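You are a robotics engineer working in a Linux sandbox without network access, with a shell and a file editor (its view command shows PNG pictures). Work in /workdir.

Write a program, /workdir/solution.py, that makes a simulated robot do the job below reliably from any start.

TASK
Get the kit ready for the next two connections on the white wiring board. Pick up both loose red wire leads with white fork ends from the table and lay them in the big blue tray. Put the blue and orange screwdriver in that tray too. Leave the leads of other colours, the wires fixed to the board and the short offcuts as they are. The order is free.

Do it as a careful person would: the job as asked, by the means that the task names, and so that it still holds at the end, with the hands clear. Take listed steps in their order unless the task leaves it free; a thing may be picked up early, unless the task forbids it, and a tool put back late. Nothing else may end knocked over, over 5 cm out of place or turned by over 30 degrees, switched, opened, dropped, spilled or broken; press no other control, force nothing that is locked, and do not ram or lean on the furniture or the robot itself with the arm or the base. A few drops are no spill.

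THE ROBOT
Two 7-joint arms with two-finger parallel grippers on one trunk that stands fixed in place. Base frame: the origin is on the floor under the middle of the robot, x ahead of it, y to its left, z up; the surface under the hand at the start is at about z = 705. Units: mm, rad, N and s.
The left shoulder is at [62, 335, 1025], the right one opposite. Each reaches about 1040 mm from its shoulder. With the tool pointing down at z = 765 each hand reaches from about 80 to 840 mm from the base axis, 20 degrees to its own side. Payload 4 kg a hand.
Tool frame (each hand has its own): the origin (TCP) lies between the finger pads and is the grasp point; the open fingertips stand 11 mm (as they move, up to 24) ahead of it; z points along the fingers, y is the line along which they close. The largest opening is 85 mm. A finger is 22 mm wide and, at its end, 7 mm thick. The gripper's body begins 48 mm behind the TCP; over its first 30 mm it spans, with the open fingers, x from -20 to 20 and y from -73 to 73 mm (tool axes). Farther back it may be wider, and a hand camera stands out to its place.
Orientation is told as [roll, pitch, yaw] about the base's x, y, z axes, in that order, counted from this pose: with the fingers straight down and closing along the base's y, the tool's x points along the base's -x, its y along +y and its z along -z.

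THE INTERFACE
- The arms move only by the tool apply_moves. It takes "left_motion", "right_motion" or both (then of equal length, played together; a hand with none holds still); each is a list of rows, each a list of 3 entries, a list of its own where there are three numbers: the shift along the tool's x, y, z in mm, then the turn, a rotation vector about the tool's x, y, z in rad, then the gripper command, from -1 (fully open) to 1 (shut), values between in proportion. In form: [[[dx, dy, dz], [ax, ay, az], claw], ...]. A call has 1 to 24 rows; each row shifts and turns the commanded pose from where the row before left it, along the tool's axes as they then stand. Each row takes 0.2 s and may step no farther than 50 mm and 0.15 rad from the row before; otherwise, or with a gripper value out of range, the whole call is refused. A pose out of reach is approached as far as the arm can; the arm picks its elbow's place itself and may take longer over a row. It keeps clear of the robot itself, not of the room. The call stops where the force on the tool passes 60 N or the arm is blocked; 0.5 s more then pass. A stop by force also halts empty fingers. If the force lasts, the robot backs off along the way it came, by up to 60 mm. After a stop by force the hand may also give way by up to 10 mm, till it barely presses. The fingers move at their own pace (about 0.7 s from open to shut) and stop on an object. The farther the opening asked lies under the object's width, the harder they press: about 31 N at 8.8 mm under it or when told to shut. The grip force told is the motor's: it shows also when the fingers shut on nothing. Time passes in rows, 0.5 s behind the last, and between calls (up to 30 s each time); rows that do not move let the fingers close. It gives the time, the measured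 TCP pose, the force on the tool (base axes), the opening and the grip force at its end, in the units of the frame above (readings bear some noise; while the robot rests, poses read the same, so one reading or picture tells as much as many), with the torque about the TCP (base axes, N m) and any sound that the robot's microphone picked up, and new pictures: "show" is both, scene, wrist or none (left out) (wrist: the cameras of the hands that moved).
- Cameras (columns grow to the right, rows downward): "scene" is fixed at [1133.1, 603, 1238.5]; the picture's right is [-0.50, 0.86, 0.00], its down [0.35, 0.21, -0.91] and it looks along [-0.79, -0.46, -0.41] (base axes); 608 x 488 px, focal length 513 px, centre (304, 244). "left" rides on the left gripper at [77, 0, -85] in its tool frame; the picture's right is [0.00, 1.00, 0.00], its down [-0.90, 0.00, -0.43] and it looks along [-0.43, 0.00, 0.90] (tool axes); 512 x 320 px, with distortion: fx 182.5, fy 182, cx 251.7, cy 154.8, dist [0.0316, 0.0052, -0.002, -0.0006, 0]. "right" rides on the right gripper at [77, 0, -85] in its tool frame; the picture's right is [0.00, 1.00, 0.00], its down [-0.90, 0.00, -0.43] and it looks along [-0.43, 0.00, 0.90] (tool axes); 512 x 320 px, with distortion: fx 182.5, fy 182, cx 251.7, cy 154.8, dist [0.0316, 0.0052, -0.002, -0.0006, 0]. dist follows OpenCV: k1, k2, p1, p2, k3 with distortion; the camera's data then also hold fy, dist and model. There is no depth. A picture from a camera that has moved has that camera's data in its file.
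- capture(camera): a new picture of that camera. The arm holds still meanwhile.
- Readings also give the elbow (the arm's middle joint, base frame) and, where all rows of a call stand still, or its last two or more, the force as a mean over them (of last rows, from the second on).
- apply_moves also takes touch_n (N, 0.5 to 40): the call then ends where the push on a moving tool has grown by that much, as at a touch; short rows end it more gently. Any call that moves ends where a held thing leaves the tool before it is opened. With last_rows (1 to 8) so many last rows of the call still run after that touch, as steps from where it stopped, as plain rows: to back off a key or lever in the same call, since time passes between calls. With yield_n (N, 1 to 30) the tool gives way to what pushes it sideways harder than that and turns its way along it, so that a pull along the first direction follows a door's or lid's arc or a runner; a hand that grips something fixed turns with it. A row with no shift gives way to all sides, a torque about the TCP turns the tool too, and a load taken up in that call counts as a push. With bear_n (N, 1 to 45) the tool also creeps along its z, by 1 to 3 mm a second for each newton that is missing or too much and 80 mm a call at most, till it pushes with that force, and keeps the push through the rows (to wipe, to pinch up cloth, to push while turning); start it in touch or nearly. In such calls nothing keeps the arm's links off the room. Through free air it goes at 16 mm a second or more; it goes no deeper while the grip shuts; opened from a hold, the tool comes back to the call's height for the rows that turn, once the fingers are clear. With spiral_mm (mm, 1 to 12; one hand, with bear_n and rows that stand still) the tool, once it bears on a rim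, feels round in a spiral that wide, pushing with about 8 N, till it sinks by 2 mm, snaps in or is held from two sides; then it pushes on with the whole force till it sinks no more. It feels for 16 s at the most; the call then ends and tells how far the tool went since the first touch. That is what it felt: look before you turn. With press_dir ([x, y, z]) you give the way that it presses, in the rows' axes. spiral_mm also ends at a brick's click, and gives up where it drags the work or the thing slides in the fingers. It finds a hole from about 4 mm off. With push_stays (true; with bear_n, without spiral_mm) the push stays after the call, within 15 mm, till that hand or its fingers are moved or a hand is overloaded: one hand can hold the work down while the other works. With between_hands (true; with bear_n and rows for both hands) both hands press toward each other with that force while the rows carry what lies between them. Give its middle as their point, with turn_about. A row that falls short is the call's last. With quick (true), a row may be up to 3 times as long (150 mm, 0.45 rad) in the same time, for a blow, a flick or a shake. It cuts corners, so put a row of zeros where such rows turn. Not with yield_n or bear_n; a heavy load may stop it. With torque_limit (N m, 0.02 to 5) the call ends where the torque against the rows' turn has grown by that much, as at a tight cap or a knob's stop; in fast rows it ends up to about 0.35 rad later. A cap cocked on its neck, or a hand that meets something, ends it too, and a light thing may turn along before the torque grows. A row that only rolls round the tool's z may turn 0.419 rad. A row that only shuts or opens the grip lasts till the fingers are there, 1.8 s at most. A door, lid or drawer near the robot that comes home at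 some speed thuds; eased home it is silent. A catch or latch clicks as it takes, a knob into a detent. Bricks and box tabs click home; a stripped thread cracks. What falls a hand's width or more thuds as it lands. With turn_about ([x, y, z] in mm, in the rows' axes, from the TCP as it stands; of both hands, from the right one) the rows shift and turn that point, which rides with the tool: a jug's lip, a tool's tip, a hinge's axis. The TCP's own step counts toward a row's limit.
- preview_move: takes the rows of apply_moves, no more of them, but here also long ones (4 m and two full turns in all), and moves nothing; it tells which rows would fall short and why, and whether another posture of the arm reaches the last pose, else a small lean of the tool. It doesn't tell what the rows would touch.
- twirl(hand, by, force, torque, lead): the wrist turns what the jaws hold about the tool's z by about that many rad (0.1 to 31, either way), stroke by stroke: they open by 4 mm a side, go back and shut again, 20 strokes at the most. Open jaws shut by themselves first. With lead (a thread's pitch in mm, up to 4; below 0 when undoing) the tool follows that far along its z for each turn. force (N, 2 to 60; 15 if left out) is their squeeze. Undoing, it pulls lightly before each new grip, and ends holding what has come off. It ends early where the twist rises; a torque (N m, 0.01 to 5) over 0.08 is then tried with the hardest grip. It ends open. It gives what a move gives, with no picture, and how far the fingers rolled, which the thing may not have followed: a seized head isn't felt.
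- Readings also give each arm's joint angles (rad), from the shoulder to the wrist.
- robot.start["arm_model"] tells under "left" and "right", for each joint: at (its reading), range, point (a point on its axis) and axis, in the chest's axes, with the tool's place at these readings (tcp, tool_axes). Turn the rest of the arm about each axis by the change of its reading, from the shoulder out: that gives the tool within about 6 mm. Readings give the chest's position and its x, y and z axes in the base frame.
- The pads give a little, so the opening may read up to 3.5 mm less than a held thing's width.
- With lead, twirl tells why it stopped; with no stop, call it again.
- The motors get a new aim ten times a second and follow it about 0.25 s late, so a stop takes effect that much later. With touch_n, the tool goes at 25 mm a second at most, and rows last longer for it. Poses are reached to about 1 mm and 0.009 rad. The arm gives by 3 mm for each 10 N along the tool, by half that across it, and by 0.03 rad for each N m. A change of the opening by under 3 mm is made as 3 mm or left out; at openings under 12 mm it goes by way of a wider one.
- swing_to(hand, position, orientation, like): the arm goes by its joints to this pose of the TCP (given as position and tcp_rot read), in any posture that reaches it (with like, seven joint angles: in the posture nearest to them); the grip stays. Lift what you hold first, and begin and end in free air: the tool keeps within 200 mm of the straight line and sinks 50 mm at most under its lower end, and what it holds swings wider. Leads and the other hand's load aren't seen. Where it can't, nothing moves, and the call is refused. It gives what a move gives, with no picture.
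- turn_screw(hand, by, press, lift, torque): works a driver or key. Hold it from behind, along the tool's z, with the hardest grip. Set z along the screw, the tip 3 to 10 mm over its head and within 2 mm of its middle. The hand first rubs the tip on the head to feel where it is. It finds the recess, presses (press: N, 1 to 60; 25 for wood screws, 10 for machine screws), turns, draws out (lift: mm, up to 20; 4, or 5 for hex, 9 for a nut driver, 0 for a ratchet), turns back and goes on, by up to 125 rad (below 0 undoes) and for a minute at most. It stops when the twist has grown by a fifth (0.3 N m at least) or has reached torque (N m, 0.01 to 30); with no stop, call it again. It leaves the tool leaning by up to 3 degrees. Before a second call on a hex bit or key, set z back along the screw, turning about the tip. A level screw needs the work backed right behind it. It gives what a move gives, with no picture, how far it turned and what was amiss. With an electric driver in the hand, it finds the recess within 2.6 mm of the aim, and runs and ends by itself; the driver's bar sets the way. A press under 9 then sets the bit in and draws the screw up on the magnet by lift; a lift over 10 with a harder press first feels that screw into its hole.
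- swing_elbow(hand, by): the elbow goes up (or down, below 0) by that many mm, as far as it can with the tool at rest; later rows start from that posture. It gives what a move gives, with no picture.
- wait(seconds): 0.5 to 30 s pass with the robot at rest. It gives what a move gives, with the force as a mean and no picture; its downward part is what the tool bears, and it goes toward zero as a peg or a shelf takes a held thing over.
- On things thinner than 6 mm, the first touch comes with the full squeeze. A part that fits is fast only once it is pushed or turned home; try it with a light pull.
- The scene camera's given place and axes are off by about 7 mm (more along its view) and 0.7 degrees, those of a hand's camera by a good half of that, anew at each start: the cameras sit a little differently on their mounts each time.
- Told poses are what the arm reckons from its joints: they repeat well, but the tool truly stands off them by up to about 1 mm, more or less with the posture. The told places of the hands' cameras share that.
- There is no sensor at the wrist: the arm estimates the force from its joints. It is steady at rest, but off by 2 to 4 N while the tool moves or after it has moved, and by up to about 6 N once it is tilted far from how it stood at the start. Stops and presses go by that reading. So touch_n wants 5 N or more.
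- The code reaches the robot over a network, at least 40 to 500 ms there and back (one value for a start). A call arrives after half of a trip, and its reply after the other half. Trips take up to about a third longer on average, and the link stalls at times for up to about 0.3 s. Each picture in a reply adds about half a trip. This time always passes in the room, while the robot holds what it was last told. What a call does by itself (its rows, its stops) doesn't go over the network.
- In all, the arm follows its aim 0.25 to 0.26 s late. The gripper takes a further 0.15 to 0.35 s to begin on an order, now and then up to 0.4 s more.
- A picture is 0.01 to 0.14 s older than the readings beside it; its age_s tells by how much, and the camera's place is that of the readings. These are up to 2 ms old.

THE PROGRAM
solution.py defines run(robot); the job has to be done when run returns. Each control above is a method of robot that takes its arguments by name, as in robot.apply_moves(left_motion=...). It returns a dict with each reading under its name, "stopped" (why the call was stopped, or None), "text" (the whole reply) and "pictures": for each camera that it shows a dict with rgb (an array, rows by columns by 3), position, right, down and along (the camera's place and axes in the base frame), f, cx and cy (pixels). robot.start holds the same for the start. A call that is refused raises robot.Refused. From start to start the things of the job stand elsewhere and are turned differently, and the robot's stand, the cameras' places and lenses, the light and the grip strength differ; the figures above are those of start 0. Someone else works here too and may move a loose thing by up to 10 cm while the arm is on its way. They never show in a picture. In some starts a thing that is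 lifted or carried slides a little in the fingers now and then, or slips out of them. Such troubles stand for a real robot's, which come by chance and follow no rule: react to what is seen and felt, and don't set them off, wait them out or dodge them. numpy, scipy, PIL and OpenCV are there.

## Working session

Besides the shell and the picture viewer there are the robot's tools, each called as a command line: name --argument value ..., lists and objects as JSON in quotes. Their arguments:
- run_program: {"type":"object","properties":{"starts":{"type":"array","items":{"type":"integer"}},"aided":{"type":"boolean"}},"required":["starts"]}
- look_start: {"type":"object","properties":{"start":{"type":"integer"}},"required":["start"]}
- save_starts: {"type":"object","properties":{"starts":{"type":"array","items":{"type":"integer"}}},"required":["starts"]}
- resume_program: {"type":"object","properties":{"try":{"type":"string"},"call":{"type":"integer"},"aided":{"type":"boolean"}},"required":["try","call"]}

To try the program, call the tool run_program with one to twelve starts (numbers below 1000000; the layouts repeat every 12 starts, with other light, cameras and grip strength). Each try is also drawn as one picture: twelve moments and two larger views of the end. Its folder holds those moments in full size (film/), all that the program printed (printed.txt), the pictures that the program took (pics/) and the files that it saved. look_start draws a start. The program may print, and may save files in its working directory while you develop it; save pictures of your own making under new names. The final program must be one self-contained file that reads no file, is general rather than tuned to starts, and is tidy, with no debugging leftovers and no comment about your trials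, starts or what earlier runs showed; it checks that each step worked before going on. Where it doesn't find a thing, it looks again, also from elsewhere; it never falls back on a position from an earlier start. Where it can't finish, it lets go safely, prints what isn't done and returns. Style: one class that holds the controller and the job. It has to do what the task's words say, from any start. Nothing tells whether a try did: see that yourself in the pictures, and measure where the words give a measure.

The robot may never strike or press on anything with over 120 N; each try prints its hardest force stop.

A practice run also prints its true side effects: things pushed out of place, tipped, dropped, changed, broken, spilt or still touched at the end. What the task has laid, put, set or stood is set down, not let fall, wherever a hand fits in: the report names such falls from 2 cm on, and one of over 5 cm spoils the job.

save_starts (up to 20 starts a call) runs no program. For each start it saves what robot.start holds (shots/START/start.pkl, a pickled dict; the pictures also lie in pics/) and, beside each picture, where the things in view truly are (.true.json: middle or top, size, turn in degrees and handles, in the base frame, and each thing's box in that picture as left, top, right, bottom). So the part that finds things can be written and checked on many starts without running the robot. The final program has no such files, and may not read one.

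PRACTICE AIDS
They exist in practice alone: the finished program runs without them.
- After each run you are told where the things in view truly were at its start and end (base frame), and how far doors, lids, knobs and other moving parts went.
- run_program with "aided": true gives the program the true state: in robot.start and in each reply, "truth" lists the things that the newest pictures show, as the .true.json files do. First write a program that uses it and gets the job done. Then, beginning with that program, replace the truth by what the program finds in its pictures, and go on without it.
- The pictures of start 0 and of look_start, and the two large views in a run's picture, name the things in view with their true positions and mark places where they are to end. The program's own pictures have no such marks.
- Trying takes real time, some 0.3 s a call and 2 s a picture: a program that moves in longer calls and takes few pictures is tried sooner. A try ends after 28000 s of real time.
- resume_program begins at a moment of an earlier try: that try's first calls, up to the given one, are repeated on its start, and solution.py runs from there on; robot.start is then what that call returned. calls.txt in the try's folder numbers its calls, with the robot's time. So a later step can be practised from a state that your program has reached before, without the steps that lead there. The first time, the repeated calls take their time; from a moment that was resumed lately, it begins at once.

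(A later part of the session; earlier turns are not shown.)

View /workdir/v/wrist.png

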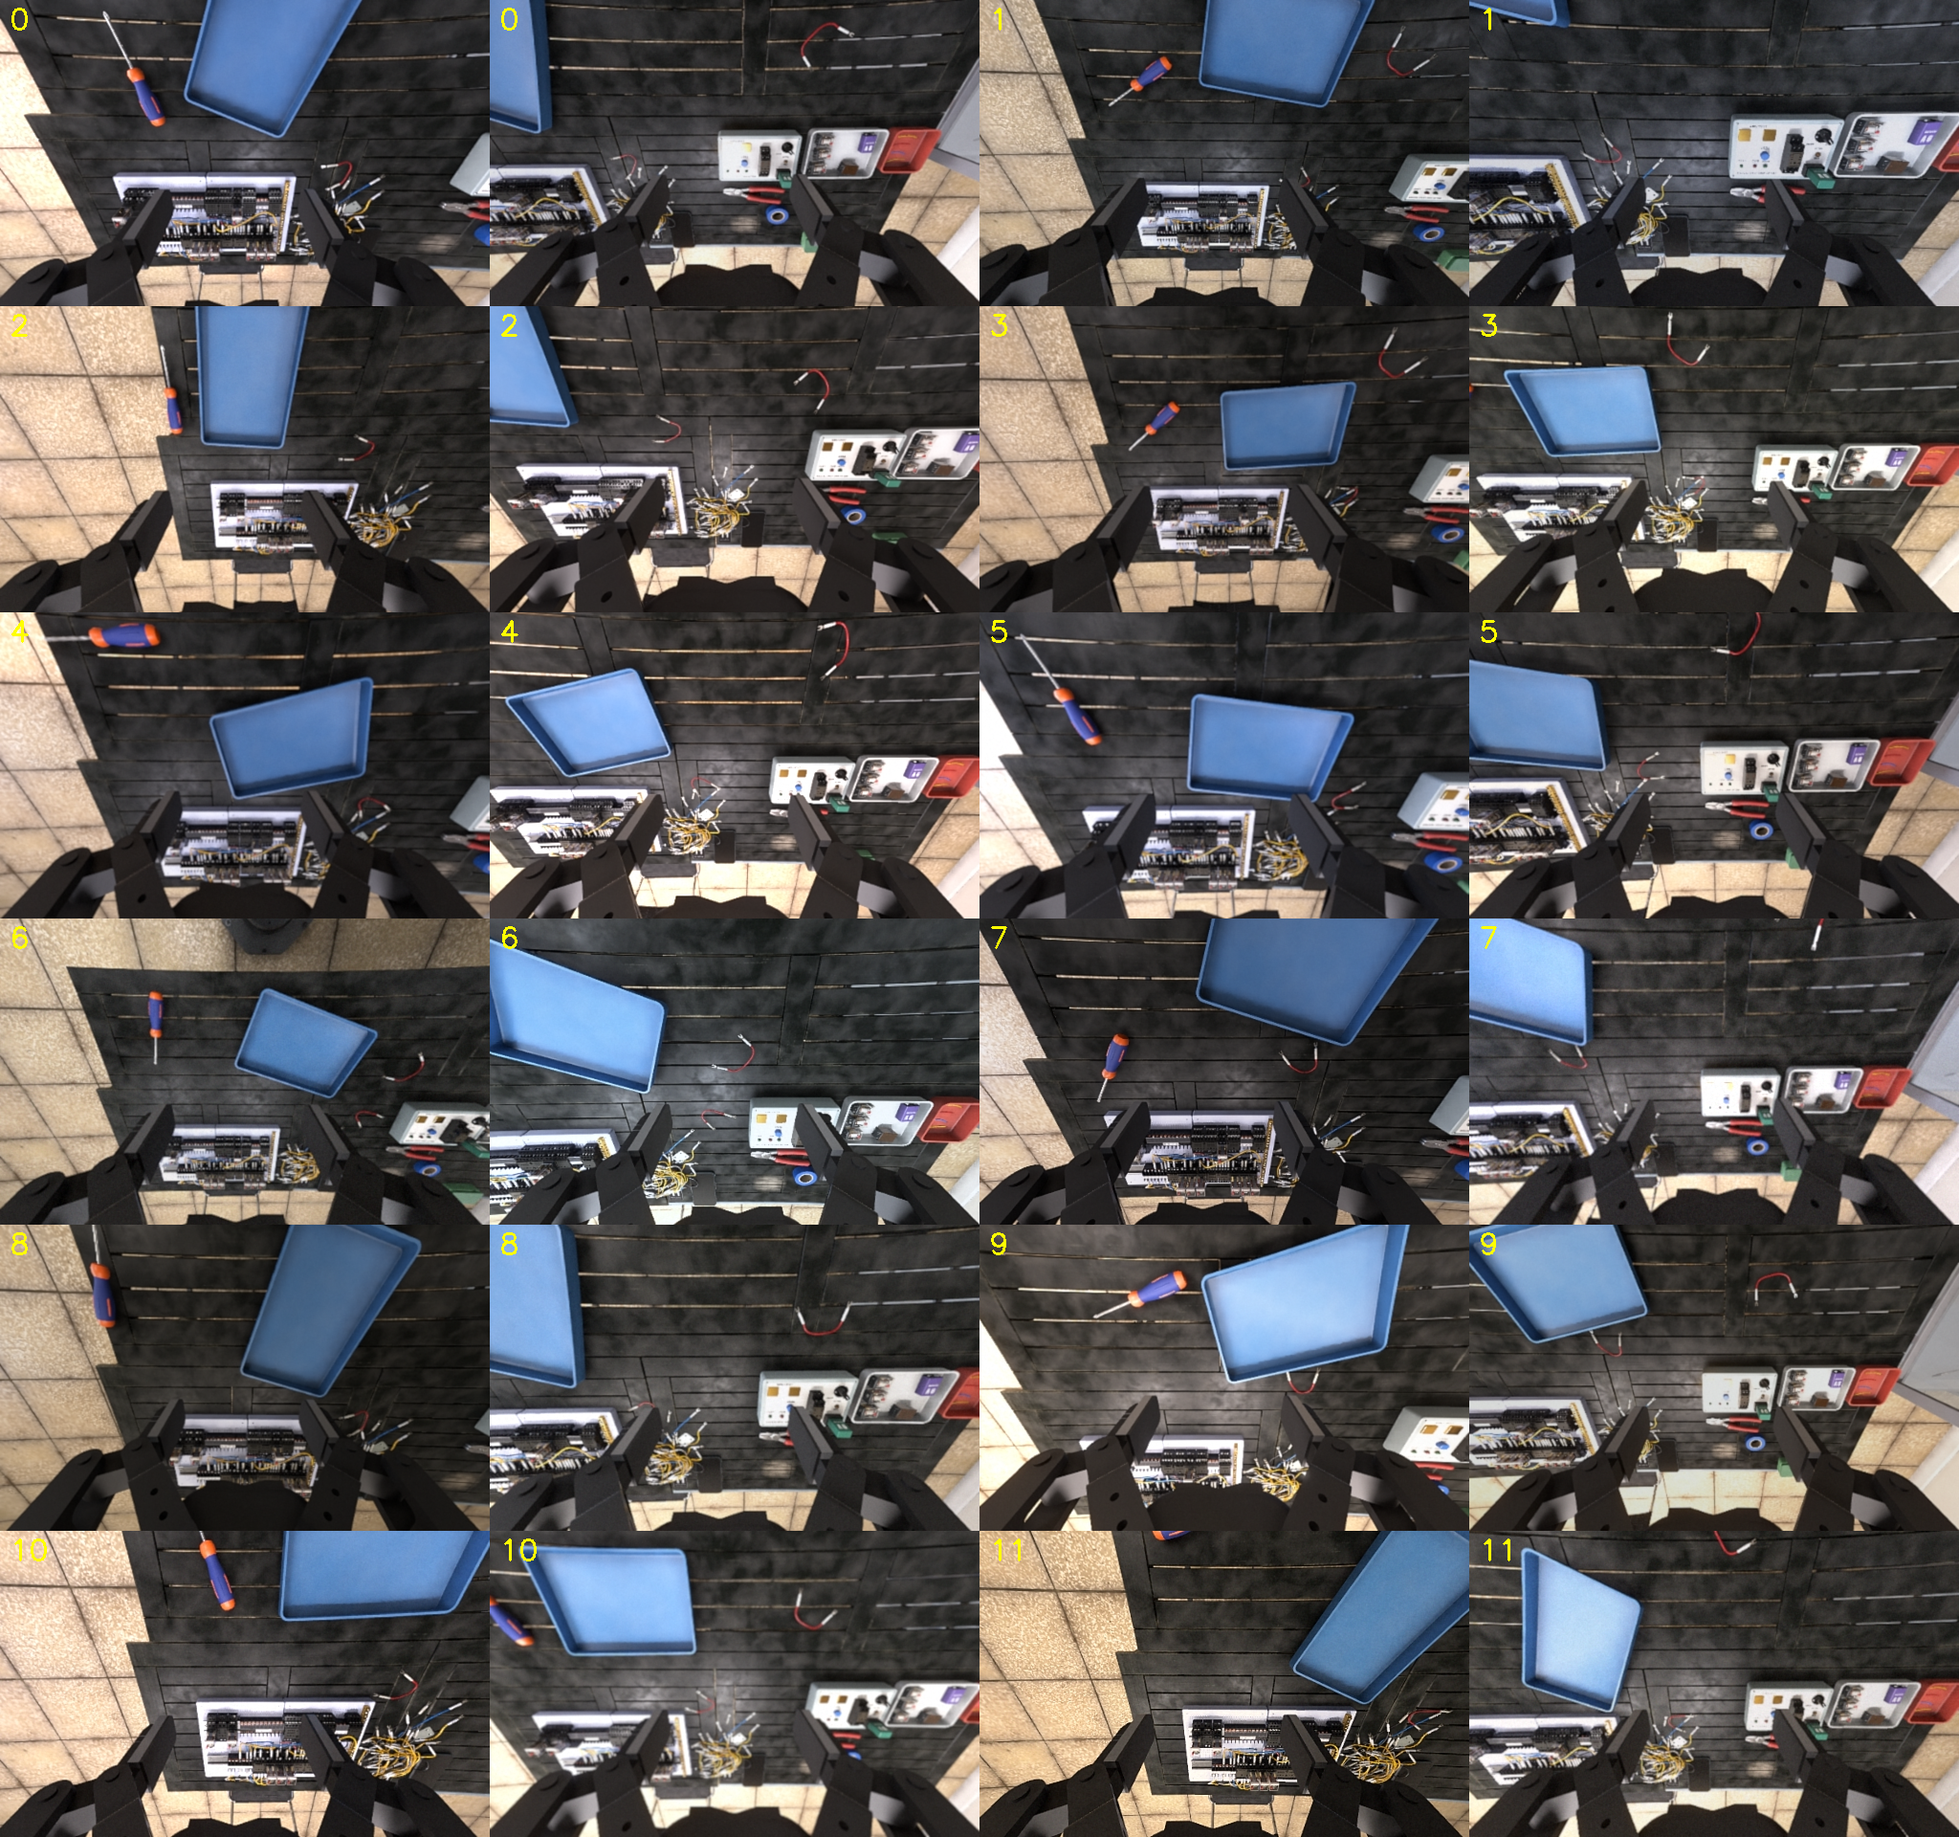

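```bash
cd /workdir; cat > solution.py <<'EOF'
import numpy as np, pickle
from scipy.spatial.transform import Rotation as Rot
DOWN=np.diag([-1.,1.,-1.])
class J:
    def __init__(s,robot):
        s.r=robot; s.st=robot.start; s.claw={'left':-1,'right':-1}; s.yaw={'left':0.,'right':0.}; s.log=[]
    def pose(s,h):
        return np.array(s.st[h+'_position']), Rot.from_euler('xyz',s.st[h+'_tcp_rot']).as_matrix()@DOWN
    def rows(s,h,p,yaw,tilt=0,n=None,step=45):
        p0,R0=s.pose(h); p=np.array(p,float)
        y0=s.yaw[h]
        L0=Rot.from_matrix(Rot.from_euler('z',-y0).as_matrix()@R0@DOWN).as_rotvec(); L1=np.array([0,tilt,0])
        if n is None: n=int(max(1,np.ceil(np.linalg.norm(p-p0)/step),np.ceil(np.hypot(yaw-y0,np.linalg.norm(L1-L0))/0.14)))
        out=[];pp,RR=p0,R0
        for i in range(1,n+1):
            t=i/n
            R=Rot.from_euler('z',y0+t*(yaw-y0)).as_matrix()@Rot.from_rotvec(L0+t*(L1-L0)).as_matrix()@DOWN
            q=p0+t*(p-p0)
            out.append([(RR.T@(q-pp)).tolist(),Rot.from_matrix(RR.T@R).as_rotvec().tolist(),s.claw[h]])
            pp,RR=q,R
        s.yaw[h]=yaw
        return out
    def go(s,h,p,yaw,tilt=0,show=False,step=45,**k):
        rows=s.rows(h,p,yaw,tilt,step=step)
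        for i in range(0,len(rows),24):
            kw={h+'_motion':rows[i:i+24]}
            if show and i+24>=len(rows): kw['show']='wrist'
            s.st=s.r.apply_moves(**kw,**k)
        s.rep(h,('go',np.round(p,1).tolist(),round(yaw,3),tilt))
    def rep(s,h,tag):
        st=s.st
        print(h,tag,'t',st['time_s'],st[h+'_position'],st[h+'_tcp_rot'],'F',st[h+'_ft_force'],'w',st[h+'_gripper_width'],st[h+'_grasp_force'],st[h+'_joint angles'],st['stopped'])
        if st.get('pictures'): s.log.append((h,tag,st))
    def grip(s,h,w,show=False):
        s.claw[h]=1-2*w/85
        kw={'show':'both'} if show else {}
        s.st=s.r.apply_moves(**{h+'_motion':[[[0,0,0],[0,0,0],s.claw[h]]]},**kw); s.rep(h,('grip',w))
def run(robot):
    j=J(robot)
    h='left'
    j.go(h,[450,300,950],-0.5,0,True)
    print(j.st['text'])
    j.go(h,[520,300,930],-1.5,0,True)
    j.go(h,[560,300,930],-2.5,0,True)
    j.go(h,[560,300,930],-3.14,0.3,True)
    j.go(h,[560,300,900],-4.2,0,True)
    c=robot.capture(camera='left'); print({k:v for k,v in c.items() if k not in('pictures','truth')})
    # lead at 372,556
    yaw=np.radians(-90)
    j.go(h,[372,556,830],yaw,0,True)
    j.grip(h,25,True)
    j.go(h,[372,556,770],yaw,0,True)
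    j.go(h,[372,556,740],yaw,0,True)
    j.go(h,[372,556,715],yaw,0,True,step=2,touch_n=6)
    print(j.st['text'])
    p,_=j.pose(h)
    j.go(h,p+[0,0,2.5],yaw,0,True)
    j.grip(h,0,True)
    j.go(h,p+[0,0,20],yaw,0,True,step=10)
    j.go(h,p+[0,0,70],yaw,0,False,step=20)
    j.grip(h,0,True)
    j.go(h,[407,-83,800],yaw,0,True,step=30)
    j.grip(h,0,True)
    j.go(h,[407,-83,750],yaw,0,True,step=20)
    j.go(h,[407,-83,715],yaw,0,True,step=2,touch_n=6)
    p,_=j.pose(h)
    j.go(h,p+[0,0,3],yaw,0)
    j.grip(h,25,True)
    j.go(h,p+[0,0,60],yaw,0,True,step=20)
    j.grip(h,85,True)
    j.go(h,p+[0,0,200],yaw,0,True)
    print(j.st['truth'][:4])
    pickle.dump(j.log,open('log.pkl','wb'))
EOF
```

```text
(no output)
```

run_program --starts '[0]' --aided true

```text
start 0: the program ran to its end; ended at 47 s after 25 calls; force stops 0; side effects: none; picture: runs/002_start0/film.png
truly, at the start (base frame, mm): fork lead middle [649.0, 108.0, 709.0], turned 110.0 degrees; lead tray middle [407.0, -83.0, 720.0], turned 157.0 degrees; fork lead middle [372.0, 556.0, 708.0], turned -129.0 degrees; cross-head screwdriver middle [467.0, -303.0, 719.0], turned -165.0 degrees; plug-in relay middle [735.0, -133.0, 767.0], turned 90.0 degrees; board wire middle [733.0, -81.0, 770.0], turned 90.0 degrees; right brass pad middle [601.0, 366.0, 749.0], slid to 0.0 (shut 0.0, open 0.0); short clear terminal cover middle [721.0, -78.0, 750.0], turned 90.0 degrees; left brass pad middle [601.0, 410.0, 749.0], slid to 0.0 (shut 0.0, open 0.0); yellow wire length middle [751.0, -113.0, 771.0], turned to -0.0 degrees (shut 0.0, open 110.0); blue wire length middle [752.0, -171.0, 767.0], turned to -0.0 degrees (shut 0.0, open 110.0); yellow wire length middle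 [745.0, -54.0, 767.0], turned to 0.0 degrees (shut 0.0, open 110.0); black wire length middle [753.0, -96.0, 762.0], turned to -0.0 degrees (shut 0.0, open 110.0); tester relay base middle [635.0, 452.0, 760.0], slid to 0.0 (shut 0.0, open 0.0); sixth rear relay base middle [735.0, -133.0, 739.0], slid to 0.0 (shut 0.0, open 0.0); test button middle [641.0, 407.0, 752.0], slid to -0.0 (shut 0.0, open 3.0)
truly, at the end (base frame, mm): fork lead middle [649.0, 108.0, 709.0], turned 110.0 degrees; lead tray middle [407.0, -83.0, 720.0], turned 157.0 degrees; fork lead middle [379.0, 555.0, 709.0], turned -139.0 degrees; cross-head screwdriver middle [467.0, -303.0, 719.0], turned -165.0 degrees; plug-in relay middle [735.0, -133.0, 767.0], turned 90.0 degrees; board wire middle [733.0, -81.0, 770.0], turned 90.0 degrees; short clear terminal cover middle [721.0, -78.0, 750.0], turned 90.0 degrees; yellow wire length middle [751.0, -113.0, 771.0], turned to -0.0 degrees (shut 0.0, open 110.0); blue wire length middle [752.0, -171.0, 767.0], turned to -0.0 degrees (shut 0.0, open 110.0); yellow wire length middle [745.0, -54.0, 767.0], turned to 0.0 degrees (shut 0.0, open 110.0); board wire middle [755.0, -128.0, 759.0], turned 90.0 degrees; black wire length middle [753.0, -96.0, 762.0], turned to -0.0 degrees (shut 0.0, open 110.0); sixth rear relay base middle [735.0, -133.0, 739.0], slid to 0.0 (shut 0.0, open 0.0); black wire length middle [755.0, -166.0, 761.0], turned to -0.0 degrees (shut 0.0, open 110.0); board wire middle [754.0, -72.0, 761.0], turned 90.0 degrees; seventh rear relay base middle [735.0, -107.0, 738.0], slid to -0.0 (shut 0.0, open 0.0)
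truly, parts that move: right brass pad slides from 0 (shut) to 0 (open) mm: 0 at the start, 0 to 0 on the way, 0 at the end; left brass pad slides from 0 (shut) to 0 (open) mm: 0 at the start, 0 to 0 on the way, 0 at the end; yellow wire length turns from 0 (shut) to 110 (open) degrees: -0 at the start, -0 to -0 on the way, -0 at the end; blue wire length turns from 0 (shut) to 110 (open) degrees: -0 at the start, -0 to -0 on the way, -0 at the end; yellow wire length turns from 0 (shut) to 110 (open) degrees: 0 at the start, 0 to 0 on the way, 0 at the end; black wire length turns from 0 (shut) to 110 (open) degrees: -0 at the start, -0 to -0 on the way, -0 at the end; tester relay base slides from 0 (shut) to 0 (open) mm: 0 at the start, 0 to 0 on the way, 0 at the end; sixth rear relay base slides from 0 (shut) to 0 (open) mm: 0 at the start, 0 to 0 on the way, 0 at the end
372.2, 556.5, 798.0] [0.002, 0.0, -1.573] F [0.7, -1.6, 0.0] w 0.0 25.4 [-0.459, 0.574, 0.237, 2.051, -0.251, 0.543, -0.693] None
left ('go', [407, -83, 800], np.float64(-1.571), 0) t 33.3 [409.6, -84.3, 800.4] [-0.004, 0.004, -1.571] F [1.2, -1.3, 0.7] w 0.0 25.1 [1.089, 0.833, 0.389, 1.48, -0.365, 0.908, -2.159] None
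left ('grip', 0) t 34.3 [409.2, -83.8, 800.5] [-0.004, 0.0, -1.571] F [0.6, -1.6, 0.8] w 0.0 24.8 [1.087, 0.829, 0.387, 1.484, -0.367, 0.902, -2.155] None
left ('go', [407, -83, 750], np.float64(-1.571), 0) t 35.8 [406.7, -83.4, 749.9] [-0.005, 0.0, -1.571] F [-0.5, -2.1, 1.4] w 0.0 25.2 [1.075, 0.908, 0.358, 1.513, -0.401, 0.796, -2.129] None
left ('go', [407, -83, 715], np.float64(-1.571), 0) t 39.2 [407.1, -83.0, 729.9] [0.002, 0.002, -1.565] F [0.5, 0.4, 1.4] w 0.0 21.7 [1.073, 0.942, 0.351, 1.522, -0.414, 0.754, -2.128] stopped in row 13 (left hand): the force on the tool changed by as much as was asked; the commanded pose now lies on the row's line, as far along as the tool got
left ('go', [407.1, -83.0, 732.9], np.float64(-1.571), 0) t 40.1 [407.1, -83.0, 733.6] [0.002, 0.002, -1.574] F [-0.4, -1.4, 0.1] w 0.0 25.0 [1.073, 0.935, 0.351, 1.522, -0.41, 0.759, -2.122] None
left ('grip', 25) t 41.4 [407.1, -83.0, 733.4] [0.002, 0.002, -1.574] F [-0.3, -1.6, 0.0] w 24.8 0.1 [1.073, 0.935, 0.351, 1.522, -0.41, 0.759, -2.122] None
left ('go', [407.1, -83.0, 789.9], np.float64(-1.571), 0) t 43.0 [406.6, -82.9, 789.6] [0.005, -0.003, -1.574] F [-0.8, -0.6, 0.1] w 24.8 0.1 [1.094, 0.838, 0.386, 1.513, -0.377, 0.859, -2.145] None
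left ('grip', 85) t 44.8 [406.9, -82.5, 789.2] [0.004, -0.003, -1.572] F [-0.8, -0.3, 0.0] w 85.0 0.0 [1.093, 0.838, 0.386, 1.513, -0.377, 0.86, -2.145] None
left ('go', [407.1, -83.0, 929.9], np.float64(-1.571), 0) t 46.5 [407.2, -82.6, 930.2] [-0.003, -0.004, -1.566] F [0.1, -0.5, -0.6] w 85.0 0.1 [1.119, 0.658, 0.45, 1.351, -0.295, 1.199, -2.22] None
[{'name': 'fork lead', 'centre': [649.0, 108.0, 709.0], 'size': [24.0, 24.0, 12.0], 'yaw': 110.0, 'tilt': 11, 'foot_top_z': [701.0, 717.0]}, {'name': 'lead tray', 'centre': [407.0, -83.0, 720.0], 'size': [280.0, 190.0, 30.0], 'yaw': 157.0, 'tilt': 0, 'foot_top_z': [705.0, 735.0]}, {'name': 'fork lead', 'centre': [379.0, 555.0, 709.0], 'size': [27.0, 34.0, 7.0], 'yaw': -139.0, 'tilt': 10, 'foot_top_z': [701.0, 716.0]}, {'name': 'cross-head screwdriver', 'centre': [467.0, -303.0, 719.0], 'size': [175.0, 29.0, 29.0], 'yaw': -165.0, 'tilt': 0, 'foot_top_z': [705.0, 734.0]}]
```

```bash
cd /workdir/runs/002_start0; ls . pics | head -80 | tr '\n' ' '; head -c 7500 printed.txt | grep -v '^right' | cut -c1-330; cat calls.txt | head -5
```

```text
.: calls.txt film film.png log.pkl pics printed.txt solution.py  pics: 000_left.json 000_left.png 000_right.json 000_right.png 000_scene.json 000_scene.png 001_left.json 001_left.png 002_left.json 002_left.png 003_left.json 003_left.png 005_left.json 005_left.png 006_left.json 006_left.png 007_left.json 007_left.png 008_left.json 008_left.png 010_left.json 010_left.png 010_scene.json 010_scene.png 011_left.json 011_left.png 012_left.json 012_left.png 013_left.json 013_left.png 014_left.json 014_left.png 016_left.json 016_left.png 016_scene.json 016_scene.png 017_left.json 017_left.png 019_left.json 019_left.png 019_scene.json 019_scene.png 020_left.json 020_left.png 022_left.json 022_left.png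 022_scene.json 022_scene.png 023_left.json 023_left.png 024_left.json 024_left.png 027_left.json 027_left.png 027_scene.json 027_scene.png 028_left.json 028_left.png 029_left.json 029_left.png 029_scene.json 029_scene.png 030_left.json 030_left.png left ('go', [450, 300, 950], -0.5, 0) t 1.4 [449.0, 300.0, 949.9] [0.003, 0.002, -0.503] F [-0.1, -0.4, 2.1] w 85.0 0.2 [0.428, 0.312, 0.457, 1.845, -0.155, 1.021, -2.546] None
time_s: 1.4
left_position: [449.0, 300.0, 949.9]
left_tcp_rot: [0.003, 0.002, -0.503]
left_ft_force: [-0.1, -0.4, 2.1]
left_wrist_torque: [0.18, -0.17, 0.2]
left_gripper_width: 85.0
left_grasp_force: 0.2
left_joint angles: [0.428, 0.312, 0.457, 1.845, -0.155, 1.021, -2.546]
left_elbow: [182.0, 281.0, 1424.1]
left joints allow a turn about the tool's z of: [6.283, -1.571]
chest position: [-0.1, -0.0, 1024.8]
chest axes: [[1.0, 0.0, 0.0], [0.0, 1.0, 0.0], [0.0, 0.0, 1.0]]
left ('go', [520, 300, 930], -1.5, 0) t 3.8 [521.6, 300.4, 929.9] [-0.002, 0.0, -1.499] F [-1.0, 1.3, 1.3] w 85.0 0.1 [0.211, 0.476, 0.222, 1.635, -0.117, 1.045, -1.597] None
left ('go', [560, 300, 930], -2.5, 0) t 6.3 [560.5, 300.0, 930.5] [0.005, 0.001, -2.504] F [-0.2, 0.0, 1.6] w 85.0 0.0 [0.044, 0.552, -0.017, 1.492, 0.007, 1.094, -0.7] None
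left ('go', [560, 300, 930], -3.14, 0.3) t 8.3 [559.3, 299.8, 930.0] [-0.002, 0.302, -3.133] F [1.3, -0.5, 0.8] w 85.0 0.0 [-0.042, 0.391, -0.155, 1.829, 0.157, 0.63, -0.216] None
left ('go', [560, 300, 900], -4.2, 0) t 10.6 [559.6, 299.5, 899.4] [0.003, 0.0, 2.081] F [-0.4, -1.2, 0.1] w 85.0 0.1 [-0.227, 0.644, -0.468, 1.522, 0.314, 1.054, 0.745] None
{'stopped': None, 'text': 'taken', 'taken': ''}
left ('go', [372, 556, 830], np.float64(-1.571), 0) t 15.5 [370.9, 556.3, 830.4] [0.0, -0.002, -1.569] F [-0.3, 0.8, 0.0] w 85.0 0.1 [-0.445, 0.501, 0.257, 2.025, -0.208, 0.641, -0.733] None
left ('grip', 25) t 17.2 [371.8, 556.5, 831.1] [0.0, 0.0, -1.572] F [0.5, -0.6, 0.5] w 24.8 0.0 [-0.442, 0.501, 0.258, 2.023, -0.206, 0.642, -0.735] None
left ('go', [372, 556, 770], np.float64(-1.571), 0) t 18.5 [371.8, 555.2, 769.9] [-0.002, -0.002, -1.572] F [0.8, -0.2, 1.3] w 24.8 0.1 [-0.485, 0.639, 0.201, 2.066, -0.269, 0.463, -0.681] None
left ('go', [372, 556, 740], np.float64(-1.571), 0) t 19.5 [371.9, 556.9, 740.5] [-0.002, -0.002, -1.564] F [-0.5, -0.4, 1.2] w 24.8 0.1 [-0.513, 0.712, 0.168, 2.072, -0.298, 0.382, -0.66] None
left ('go', [372, 556, 715], np.float64(-1.571), 0) t 22.1 [372.4, 556.4, 728.3] [-0.002, 0.0, -1.573] F [0.5, -1.8, 1.3] w 24.8 0.0 [-0.524, 0.742, 0.152, 2.075, -0.305, 0.347, -0.648] stopped in row 9 (left hand): the force on the tool changed by as much as was asked; the commanded pose now lies on the row's line, as far along
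time_s: 22.1
left_position: [372.4, 556.4, 728.3]
left_tcp_rot: [-0.002, 0.0, -1.573]
left_ft_force: [0.5, -1.8, 1.3]
left_wrist_torque: [0.25, 0.05, 0.22]
left_gripper_width: 24.8
left_grasp_force: 0.0
left_joint angles: [-0.524, 0.742, 0.152, 2.075, -0.305, 0.347, -0.648]
left_elbow: [304.0, 476.9, 1334.0]
left joints allow a turn about the tool's z of: [5.236, -3.316]
chest position: [-0.1, -0.0, 1024.8]
chest axes: [[1.0, 0.0, 0.0], [0.0, 1.0, 0.0], [0.0, 0.0, 1.0]]
stopped in row 9 (left hand): the force on the tool changed by as much as was asked; the commanded pose now lies on the row's line, as far along as the tool got
left ('go', [372.4, 556.4, 730.8], np.float64(-1.571), 0) t 23.0 [372.1, 556.0, 730.6] [0.007, 0.003, -1.572] F [1.5, 0.1, 0.8] w 24.8 0.2 [-0.525, 0.735, 0.148, 2.084, -0.307, 0.335, -0.644] None
left ('grip', 0) t 24.6 [372.3, 556.6, 730.9] [0.007, 0.003, -1.572] F [1.6, 0.6, 2.8] w 0.0 21.2 [-0.525, 0.733, 0.148, 2.084, -0.305, 0.337, -0.644] None
left ('go', [372.4, 556.4, 748.3], np.float64(-1.571), 0) t 25.8 [372.0, 555.5, 747.6] [0.0, 0.0, -1.564] F [-1.1, -0.9, 1.5] w 0.0 24.9 [-0.501, 0.693, 0.178, 2.075, -0.297, 0.396, -0.665] stopped in row 2 (left hand): the held thing left the tool; the commanded pose is now the measured one
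left ('go', [372.4, 556.4, 798.3], np.float64(-1.571), 0) t 27.1 [372.4, 556.4, 798.6] [0.004, 0.0, -1.573] F [0.7, -1.5, -0.1] w 0.0 24.8 [-0.459, 0.572, 0.237, 2.051, -0.253, 0.543, -0.693] None
left ('grip', 0) t 28.0 [372.2, 556.5, 798.0] [0.002, 0.0, -1.573] F [0.7, -1.6, 0.0] w 0.0 25.4 [-0.459, 0.574, 0.237, 2.051, -0.251, 0.543, -0.693] None
left ('go', [407, -83, 800], np.float64(-1.571), 0) t 33.3 [409.6, -84.3, 800.4] [-0.004, 0.004, -1.571] F [1.2, -1.3, 0.7] w 0.0 25.1 [1.089, 0.833, 0.389, 1.48, -0.365, 0.908, -2.159] None
left ('grip', 0) t 34.3 [409.2, -83.8, 800.5] [-0.004, 0.0, -1.571] F [0.6, -1.6, 0.8] w 0.0 24.8 [1.087, 0.829, 0.387, 1.484, -0.367, 0.902, -2.155] None
left ('go', [407, -83, 750], np.float64(-1.571), 0) t 35.8 [406.7, -83.4, 749.9] [-0.005, 0.0, -1.571] F [-0.5, -2.1, 1.4] w 0.0 25.2 [1.075, 0.908, 0.358, 1.513, -0.401, 0.796, -2.129] None
left ('go', [407, -83, 715], np.float64(-1.571), 0) t 39.2 [407.1, -83.0, 729.9] [0.002, 0.002, -1.565] F [0.5, 0.4, 1.4] w 0.0 21.7 [1.073, 0.942, 0.351, 1.522, -0.414, 0.754, -2.128] stopped in row 13 (left hand): the force on the tool changed by as much as was asked; the commanded pose now lies on the row's line, as far along
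left ('go', [407.1, -83.0, 732.9], np.float64(-1.571), 0) t 40.1 [407.1, -83.0, 733.6] [0.002, 0.002, -1.574] F [-0.4, -1.4, 0.1] w 0.0 25.0 [1.073, 0.935, 0.351, 1.522, -0.41, 0.759, -2.122] None
left ('grip', 25) t 41.4 [407.1, -83.0, 733.4] [0.002, 0.002, -1.574] F [-0.3, -1.6, 0.0] w 24.8 0.1 [1.073, 0.935, 0.351, 1.522, -0.41, 0.759, -2.122] None
left ('go', [407.1, -83.0, 789.9], np.float64(-1.571), 0) t 43.0 [406.6, -82.9, 789.6] [0.005, -0.003, -1.574] F [-0.8, -0.6, 0.1] w 24.8 0.1 [1.094, 0.838, 0.386, 1.513, -0.377, 0.859, -2.145] None
left ('grip', 85) t 44.8 [406.9, -82.5, 789.2] [0.004, -0.003, -1.572] F [-0.8, -0.3, 0.0] w 85.0 0.0 [1.093, 0.838, 0.386, 1.513, -0.377, 0.86, -2.145] None
left ('go', [407.1, -83.0, 929.9], np.float64(-1.571), 0) t 46.5 [407.2, -82.6, 930.2] [-0.003, -0.004, -1.566] F [0.1, -0.5, -0.6] w 85.0 0.1 [1.119, 0.658, 0.45, 1.351, -0.295, 1.199, -2.22] None
[{'name': 'fork lead', 'centre': [649.0, 108.0, 709.0], 'size': [24.0, 24.0, 12.0], 'yaw': 110.0, 'tilt': 11, 'foot_top_z': [701.0, 717.0]}, {'name': 'lead tray', 'centre': [407.0, -83.0, 720.0], 'size': [280.0, 190.0, 30.0], 'yaw': 157.0, 'tilt': 0, 'foot_top_z': [705.0, 735.0]}, {'name': 'fork lead', 'centre': [379.0, 555.0, 7
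1 1.4 s apply_moves
2 3.8 s apply_moves
3 6.3 s apply_moves
4 8.3 s apply_moves
5 10.6 s apply_moves
```

```bash
cd /workdir; cat > mont.py <<'EOF'
import sys,glob,cv2,numpy as np,os
def mont(files,out,cols=4,sc=1.0):
    ims=[]
    for f in files:
        im=cv2.imread(f); 
        if im.shape[:2]!=(320,512): im=cv2.resize(im,(512,320))
        im=cv2.resize(im,None,fx=sc,fy=sc,interpolation=cv2.INTER_CUBIC if sc>1 else cv2.INTER_AREA)
        cv2.putText(im,os.path.basename(f)[:-4],(4,14),0,0.5,(0,255,255),1); ims.append(im)
    while len(ims)%cols: ims.append(ims[0]*0)
    cv2.imwrite(out,np.vstack([np.hstack(ims[i:i+cols]) for i in range(0,len(ims),cols)]))
if __name__=='__main__':
    mont(sys.argv[4:],sys.argv[1],int(sys.argv[2]),float(sys.argv[3]))
EOF
python3 mont.py v/m.png 4 0.9 $(ls runs/002_start0/pics/*left.png | head -16)
```

```text
(no output)
```

View /workdir/v/m.png

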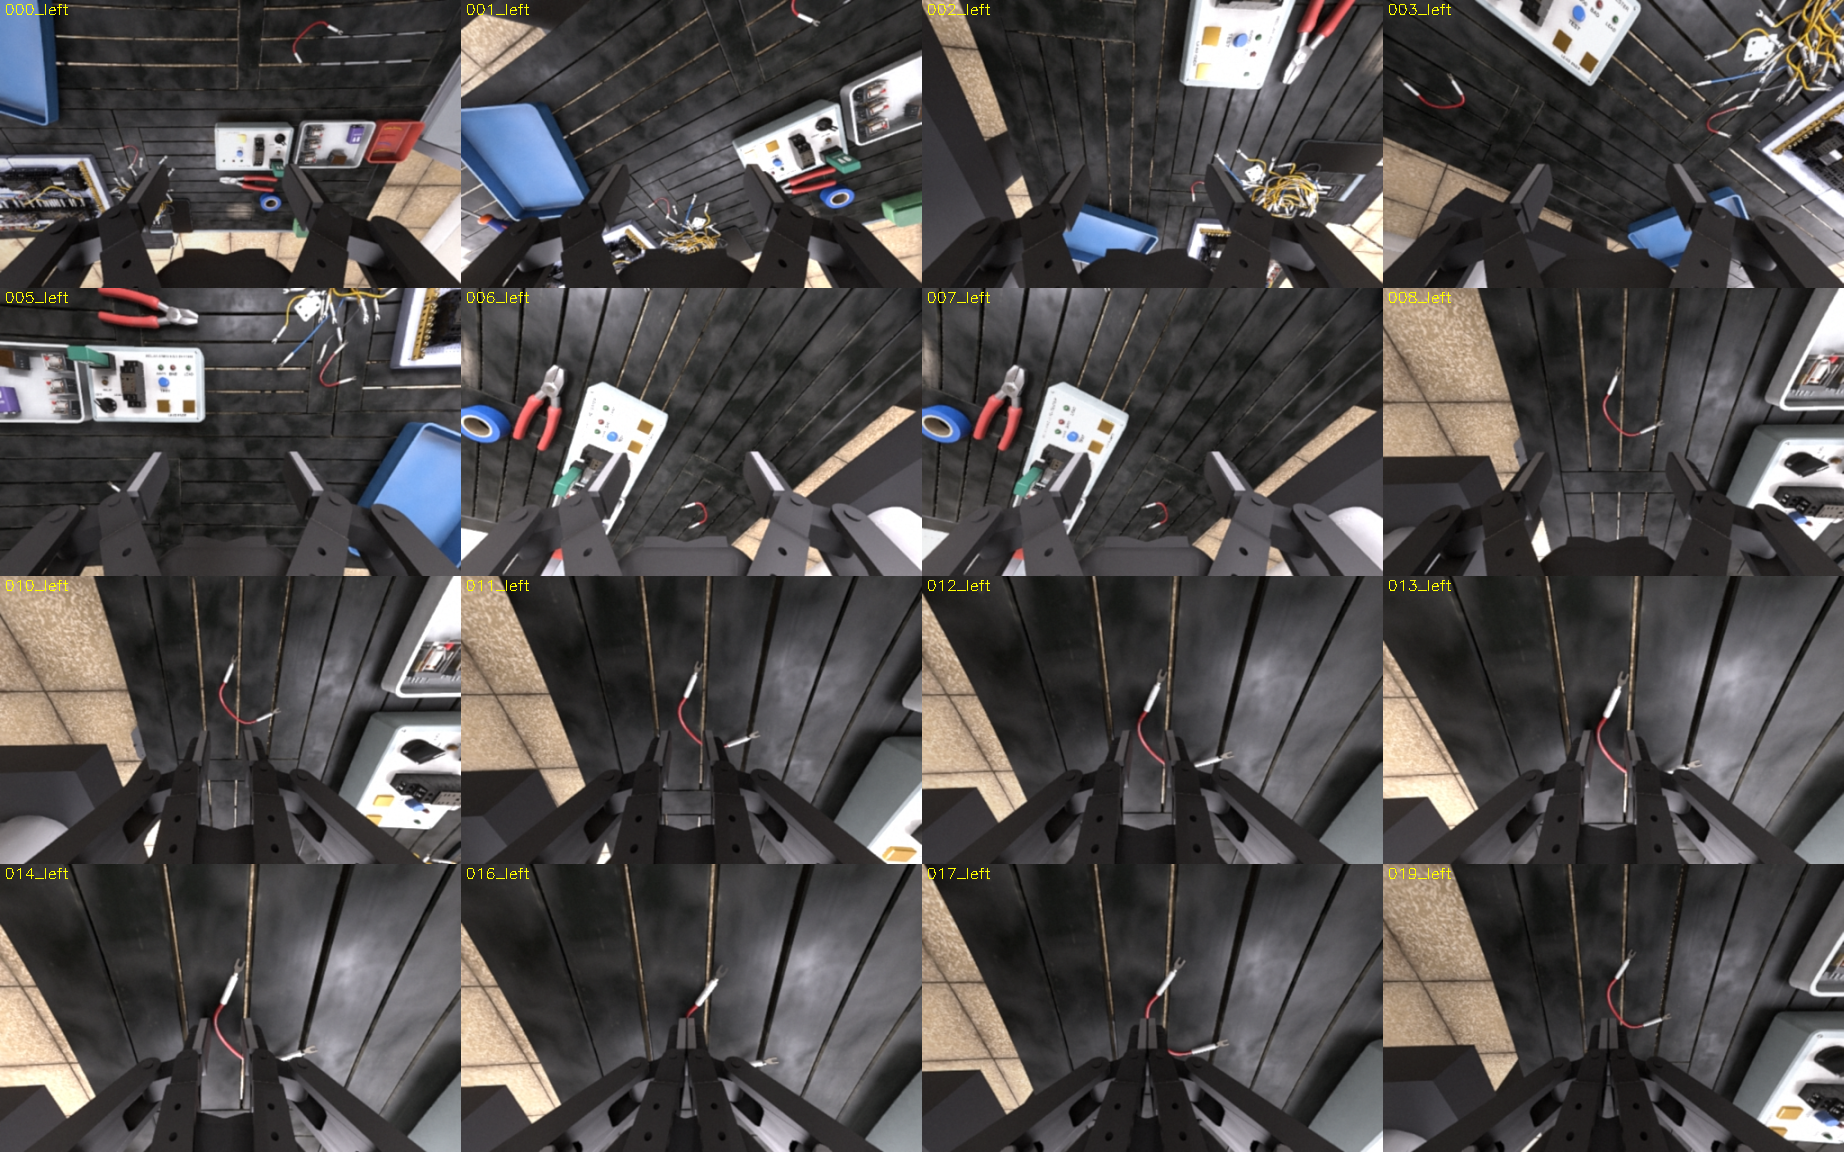

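```bash
cd /workdir; cat > dev0.py <<'EOF'
import numpy as np, cv2, json, pickle
from scipy.spatial.transform import Rotation as Rot
def load(f):
    d=json.load(open(f[:-4]+'.json')); d['rgb']=cv2.imread(f)[:,:,::-1].copy(); return d
class View:
    def __init__(s,pic,mount=np.zeros(6)):
        s.rgb=pic['rgb']
        A=np.column_stack([pic['right'],pic['down'],pic['along']])
        s.R=A@Rot.from_rotvec(mount[3:]).as_matrix(); s.p=np.array(pic['position'])+A@mount[:3]
        s.K=np.array([[pic['f'],0,pic['cx']],[0,pic.get('fy',pic['f']),pic['cy']],[0,0,1]]); s.dist=np.array(pic.get('dist',np.zeros(5)),float)
    def project(s,P):
        q=(P-s.p)@s.R; z=np.maximum(q[...,2],1e-3); x=q[...,0]/z; y=q[...,1]/z
        k1,k2,p1,p2,k3=s.dist; r2=x*x+y*y; g=1+r2*(k1+r2*(k2+r2*k3))
        u=x*g+2*p1*x*y+p2*(r2+2*x*x); v=y*g+p1*(r2+2*y*y)+2*p2*x*y
        return np.stack([u*s.K[0,0]+s.K[0,2],v*s.K[1,1]+s.K[1,2]],-1)
    def ortho(s,x0,x1,y0,y1,z,res=1.):
        X,Y=np.meshgrid(np.arange(x0,x1,res),np.arange(y0,y1,res),indexing='ij')
        uv=np.clip(s.project(np.stack([X,Y,X*0+z],-1)),-1e4,1e4).astype(np.float32)
        return cv2.remap(s.rgb,uv[...,0],uv[...,1],cv2.INTER_CUBIC)
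if __name__=='__main__':
    ims=[View(load(f'runs/002_start0/pics/{i:03d}_left.png')).ortho(250,850,-50,700,705,1.25) for i in (0,2,3,5,6,8)]
    ims=[(255*(i/255.)**0.6).astype(np.uint8) for i in ims]
    cv2.imwrite('v/m.png',np.vstack([np.hstack(ims[:3]),np.hstack(ims[3:])])[:,:,::-1])
EOF
python3 dev0.py
```

```text
(no output)
```

View /workdir/v/m.png

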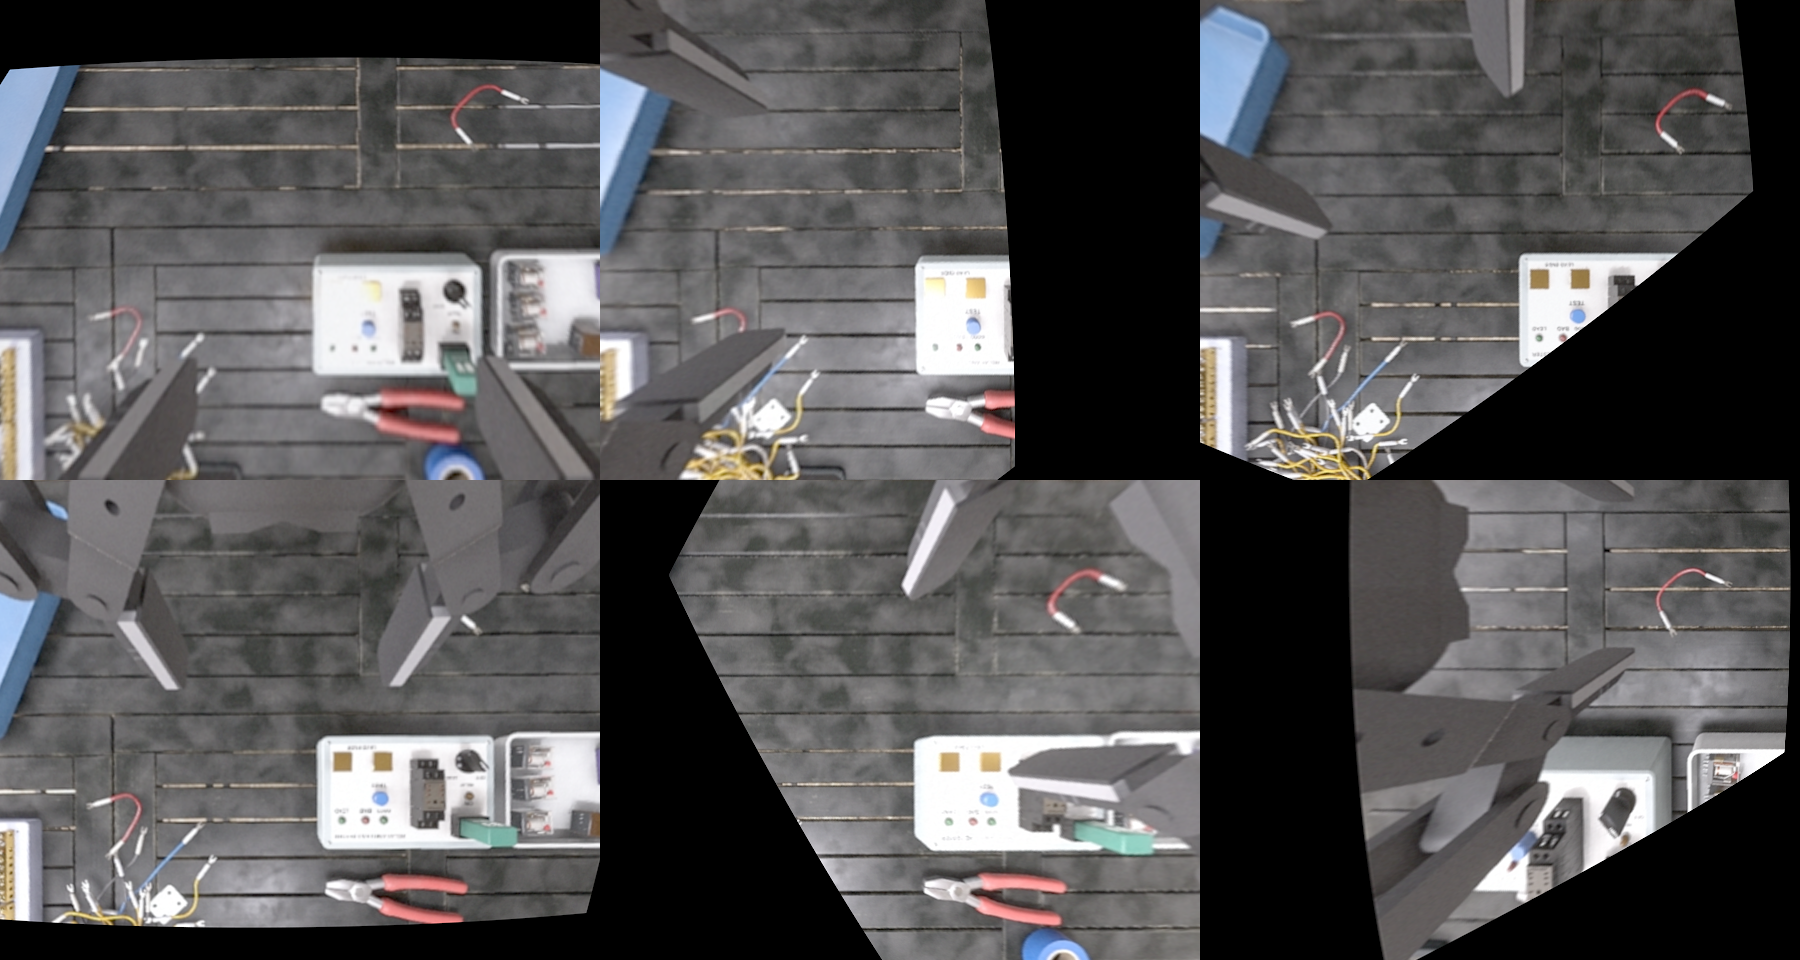

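```bash
cd /workdir; cat > solution.py <<'EOF'
import numpy as np, pickle
from scipy.spatial.transform import Rotation as Rot
DOWN=np.diag([-1.,1.,-1.])
class J:
    def __init__(s,robot):
        s.r=robot; s.st=robot.start; s.claw={'left':-1,'right':-1}; s.log=[]
        s.aim={h:(np.array(s.st[h+'_position']),0.,0.) for h in s.claw}; s.truth={}
    def go(s,h,p,yaw,tilt=0,step=45,tag=None):
        p0,y0,t0=s.aim[h]; p=np.array(p,float)
        n=int(max(1,np.ceil(np.linalg.norm(p-p0)/step),np.ceil(np.hypot(yaw-y0,tilt-t0)/0.14)))
        f=lambda y,t:Rot.from_euler('yz',[t,y]).as_matrix()@DOWN
        rows=[];pp,RR=p0,f(y0,t0)
        for i in list(range(1,n+1))+[n]:
            t=i/n
            R=f(y0+t*(yaw-y0),t0+t*(tilt-t0)); q=p0+t*(p-p0)
            rows.append([(RR.T@(q-pp)).tolist(),Rot.from_matrix(RR.T@R).as_rotvec().tolist(),s.claw[h]])
            pp,RR=q,R
        s.aim[h]=(p,yaw,tilt)
        for i in range(0,len(rows),24):
            s.st=s.r.apply_moves(**{h+'_motion':rows[i:i+24]})
        st=s.st
        Rm=Rot.from_euler('xyz',st[h+'_tcp_rot']).as_matrix()@DOWN
        print(h,tag,st['time_s'],p.round(),round(yaw,2),'err',np.round(st[h+'_position']-p,1),Rot.from_matrix(Rm@RR.T).as_rotvec().round(3),st[h+'_joint angles'],st['stopped'])
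        if tag:
            c=s.r.capture(camera=h); s.log.append((h,tag,c['pictures'][h],{k:v for k,v in st.items() if k.startswith(h)}))
            for t in c['truth']: s.truth[(t['name'],tuple(t.get('size',())))]=t
def run(robot):
    j=J(robot)
    print(robot.preview_move(left_motion=[[[-500,0,200],[0,0,0],-1]]))
    h='right'
    j.go('left',[420,450,1000],-0.3)
    j.go(h,[380,-200,1000],-0.1,0,tag='survey')
    j.go(h,[480,-200,930],-1.57,0,tag='survey')
    j.go(h,[540,-250,950],-3.14,0.3,tag='survey')
    j.go(h,[460,-380,900],-4.2,0,tag='survey')
    t=j.truth[('cross-head screwdriver',(175.,29.,29.))]
    yaw=np.radians(t['yaw']%180-180-(180 if t['yaw']%180>150 else 0))
    j.go(h,t['centre'][:2]+[860],yaw,0,tag='driver')
    j.go(h,t['centre'][:2]+[790],yaw,0,tag='driver')
    j.go(h,t['centre'][:2]+[900],yaw,0)
    j.go(h,[330,-560,1000],-2.0)
    h='left'
    j.go(h,[390,380,970],-0.3,0,tag='survey')
    j.go(h,[500,330,900],-1.57,0,tag='survey')
    j.go(h,[580,230,950],-3.14,0.3,tag='survey')
    j.go(h,[480,300,930],-4.6,0,tag='survey')
    for k in (('fork lead',(24.,24.,12.)),('fork lead',(27.,34.,7.))):
        t=j.truth[k]
        a=(t['yaw']+(-69 if k[1][0]==24 else 69))%180
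        yaw=np.radians(a-180-(180 if a>90 else 0))
        j.go(h,t['centre'][:2]+[850],yaw,0,tag='lead')
        j.claw[h]=0.41
        j.go(h,t['centre'][:2]+[780],yaw,0,tag='lead')
        j.go(h,t['centre'][:2]+[870],yaw,0)
        j.claw[h]=-1
    pickle.dump((j.log,j.truth),open('log.pkl','wb'))
EOF
```

```text
(no output)
```

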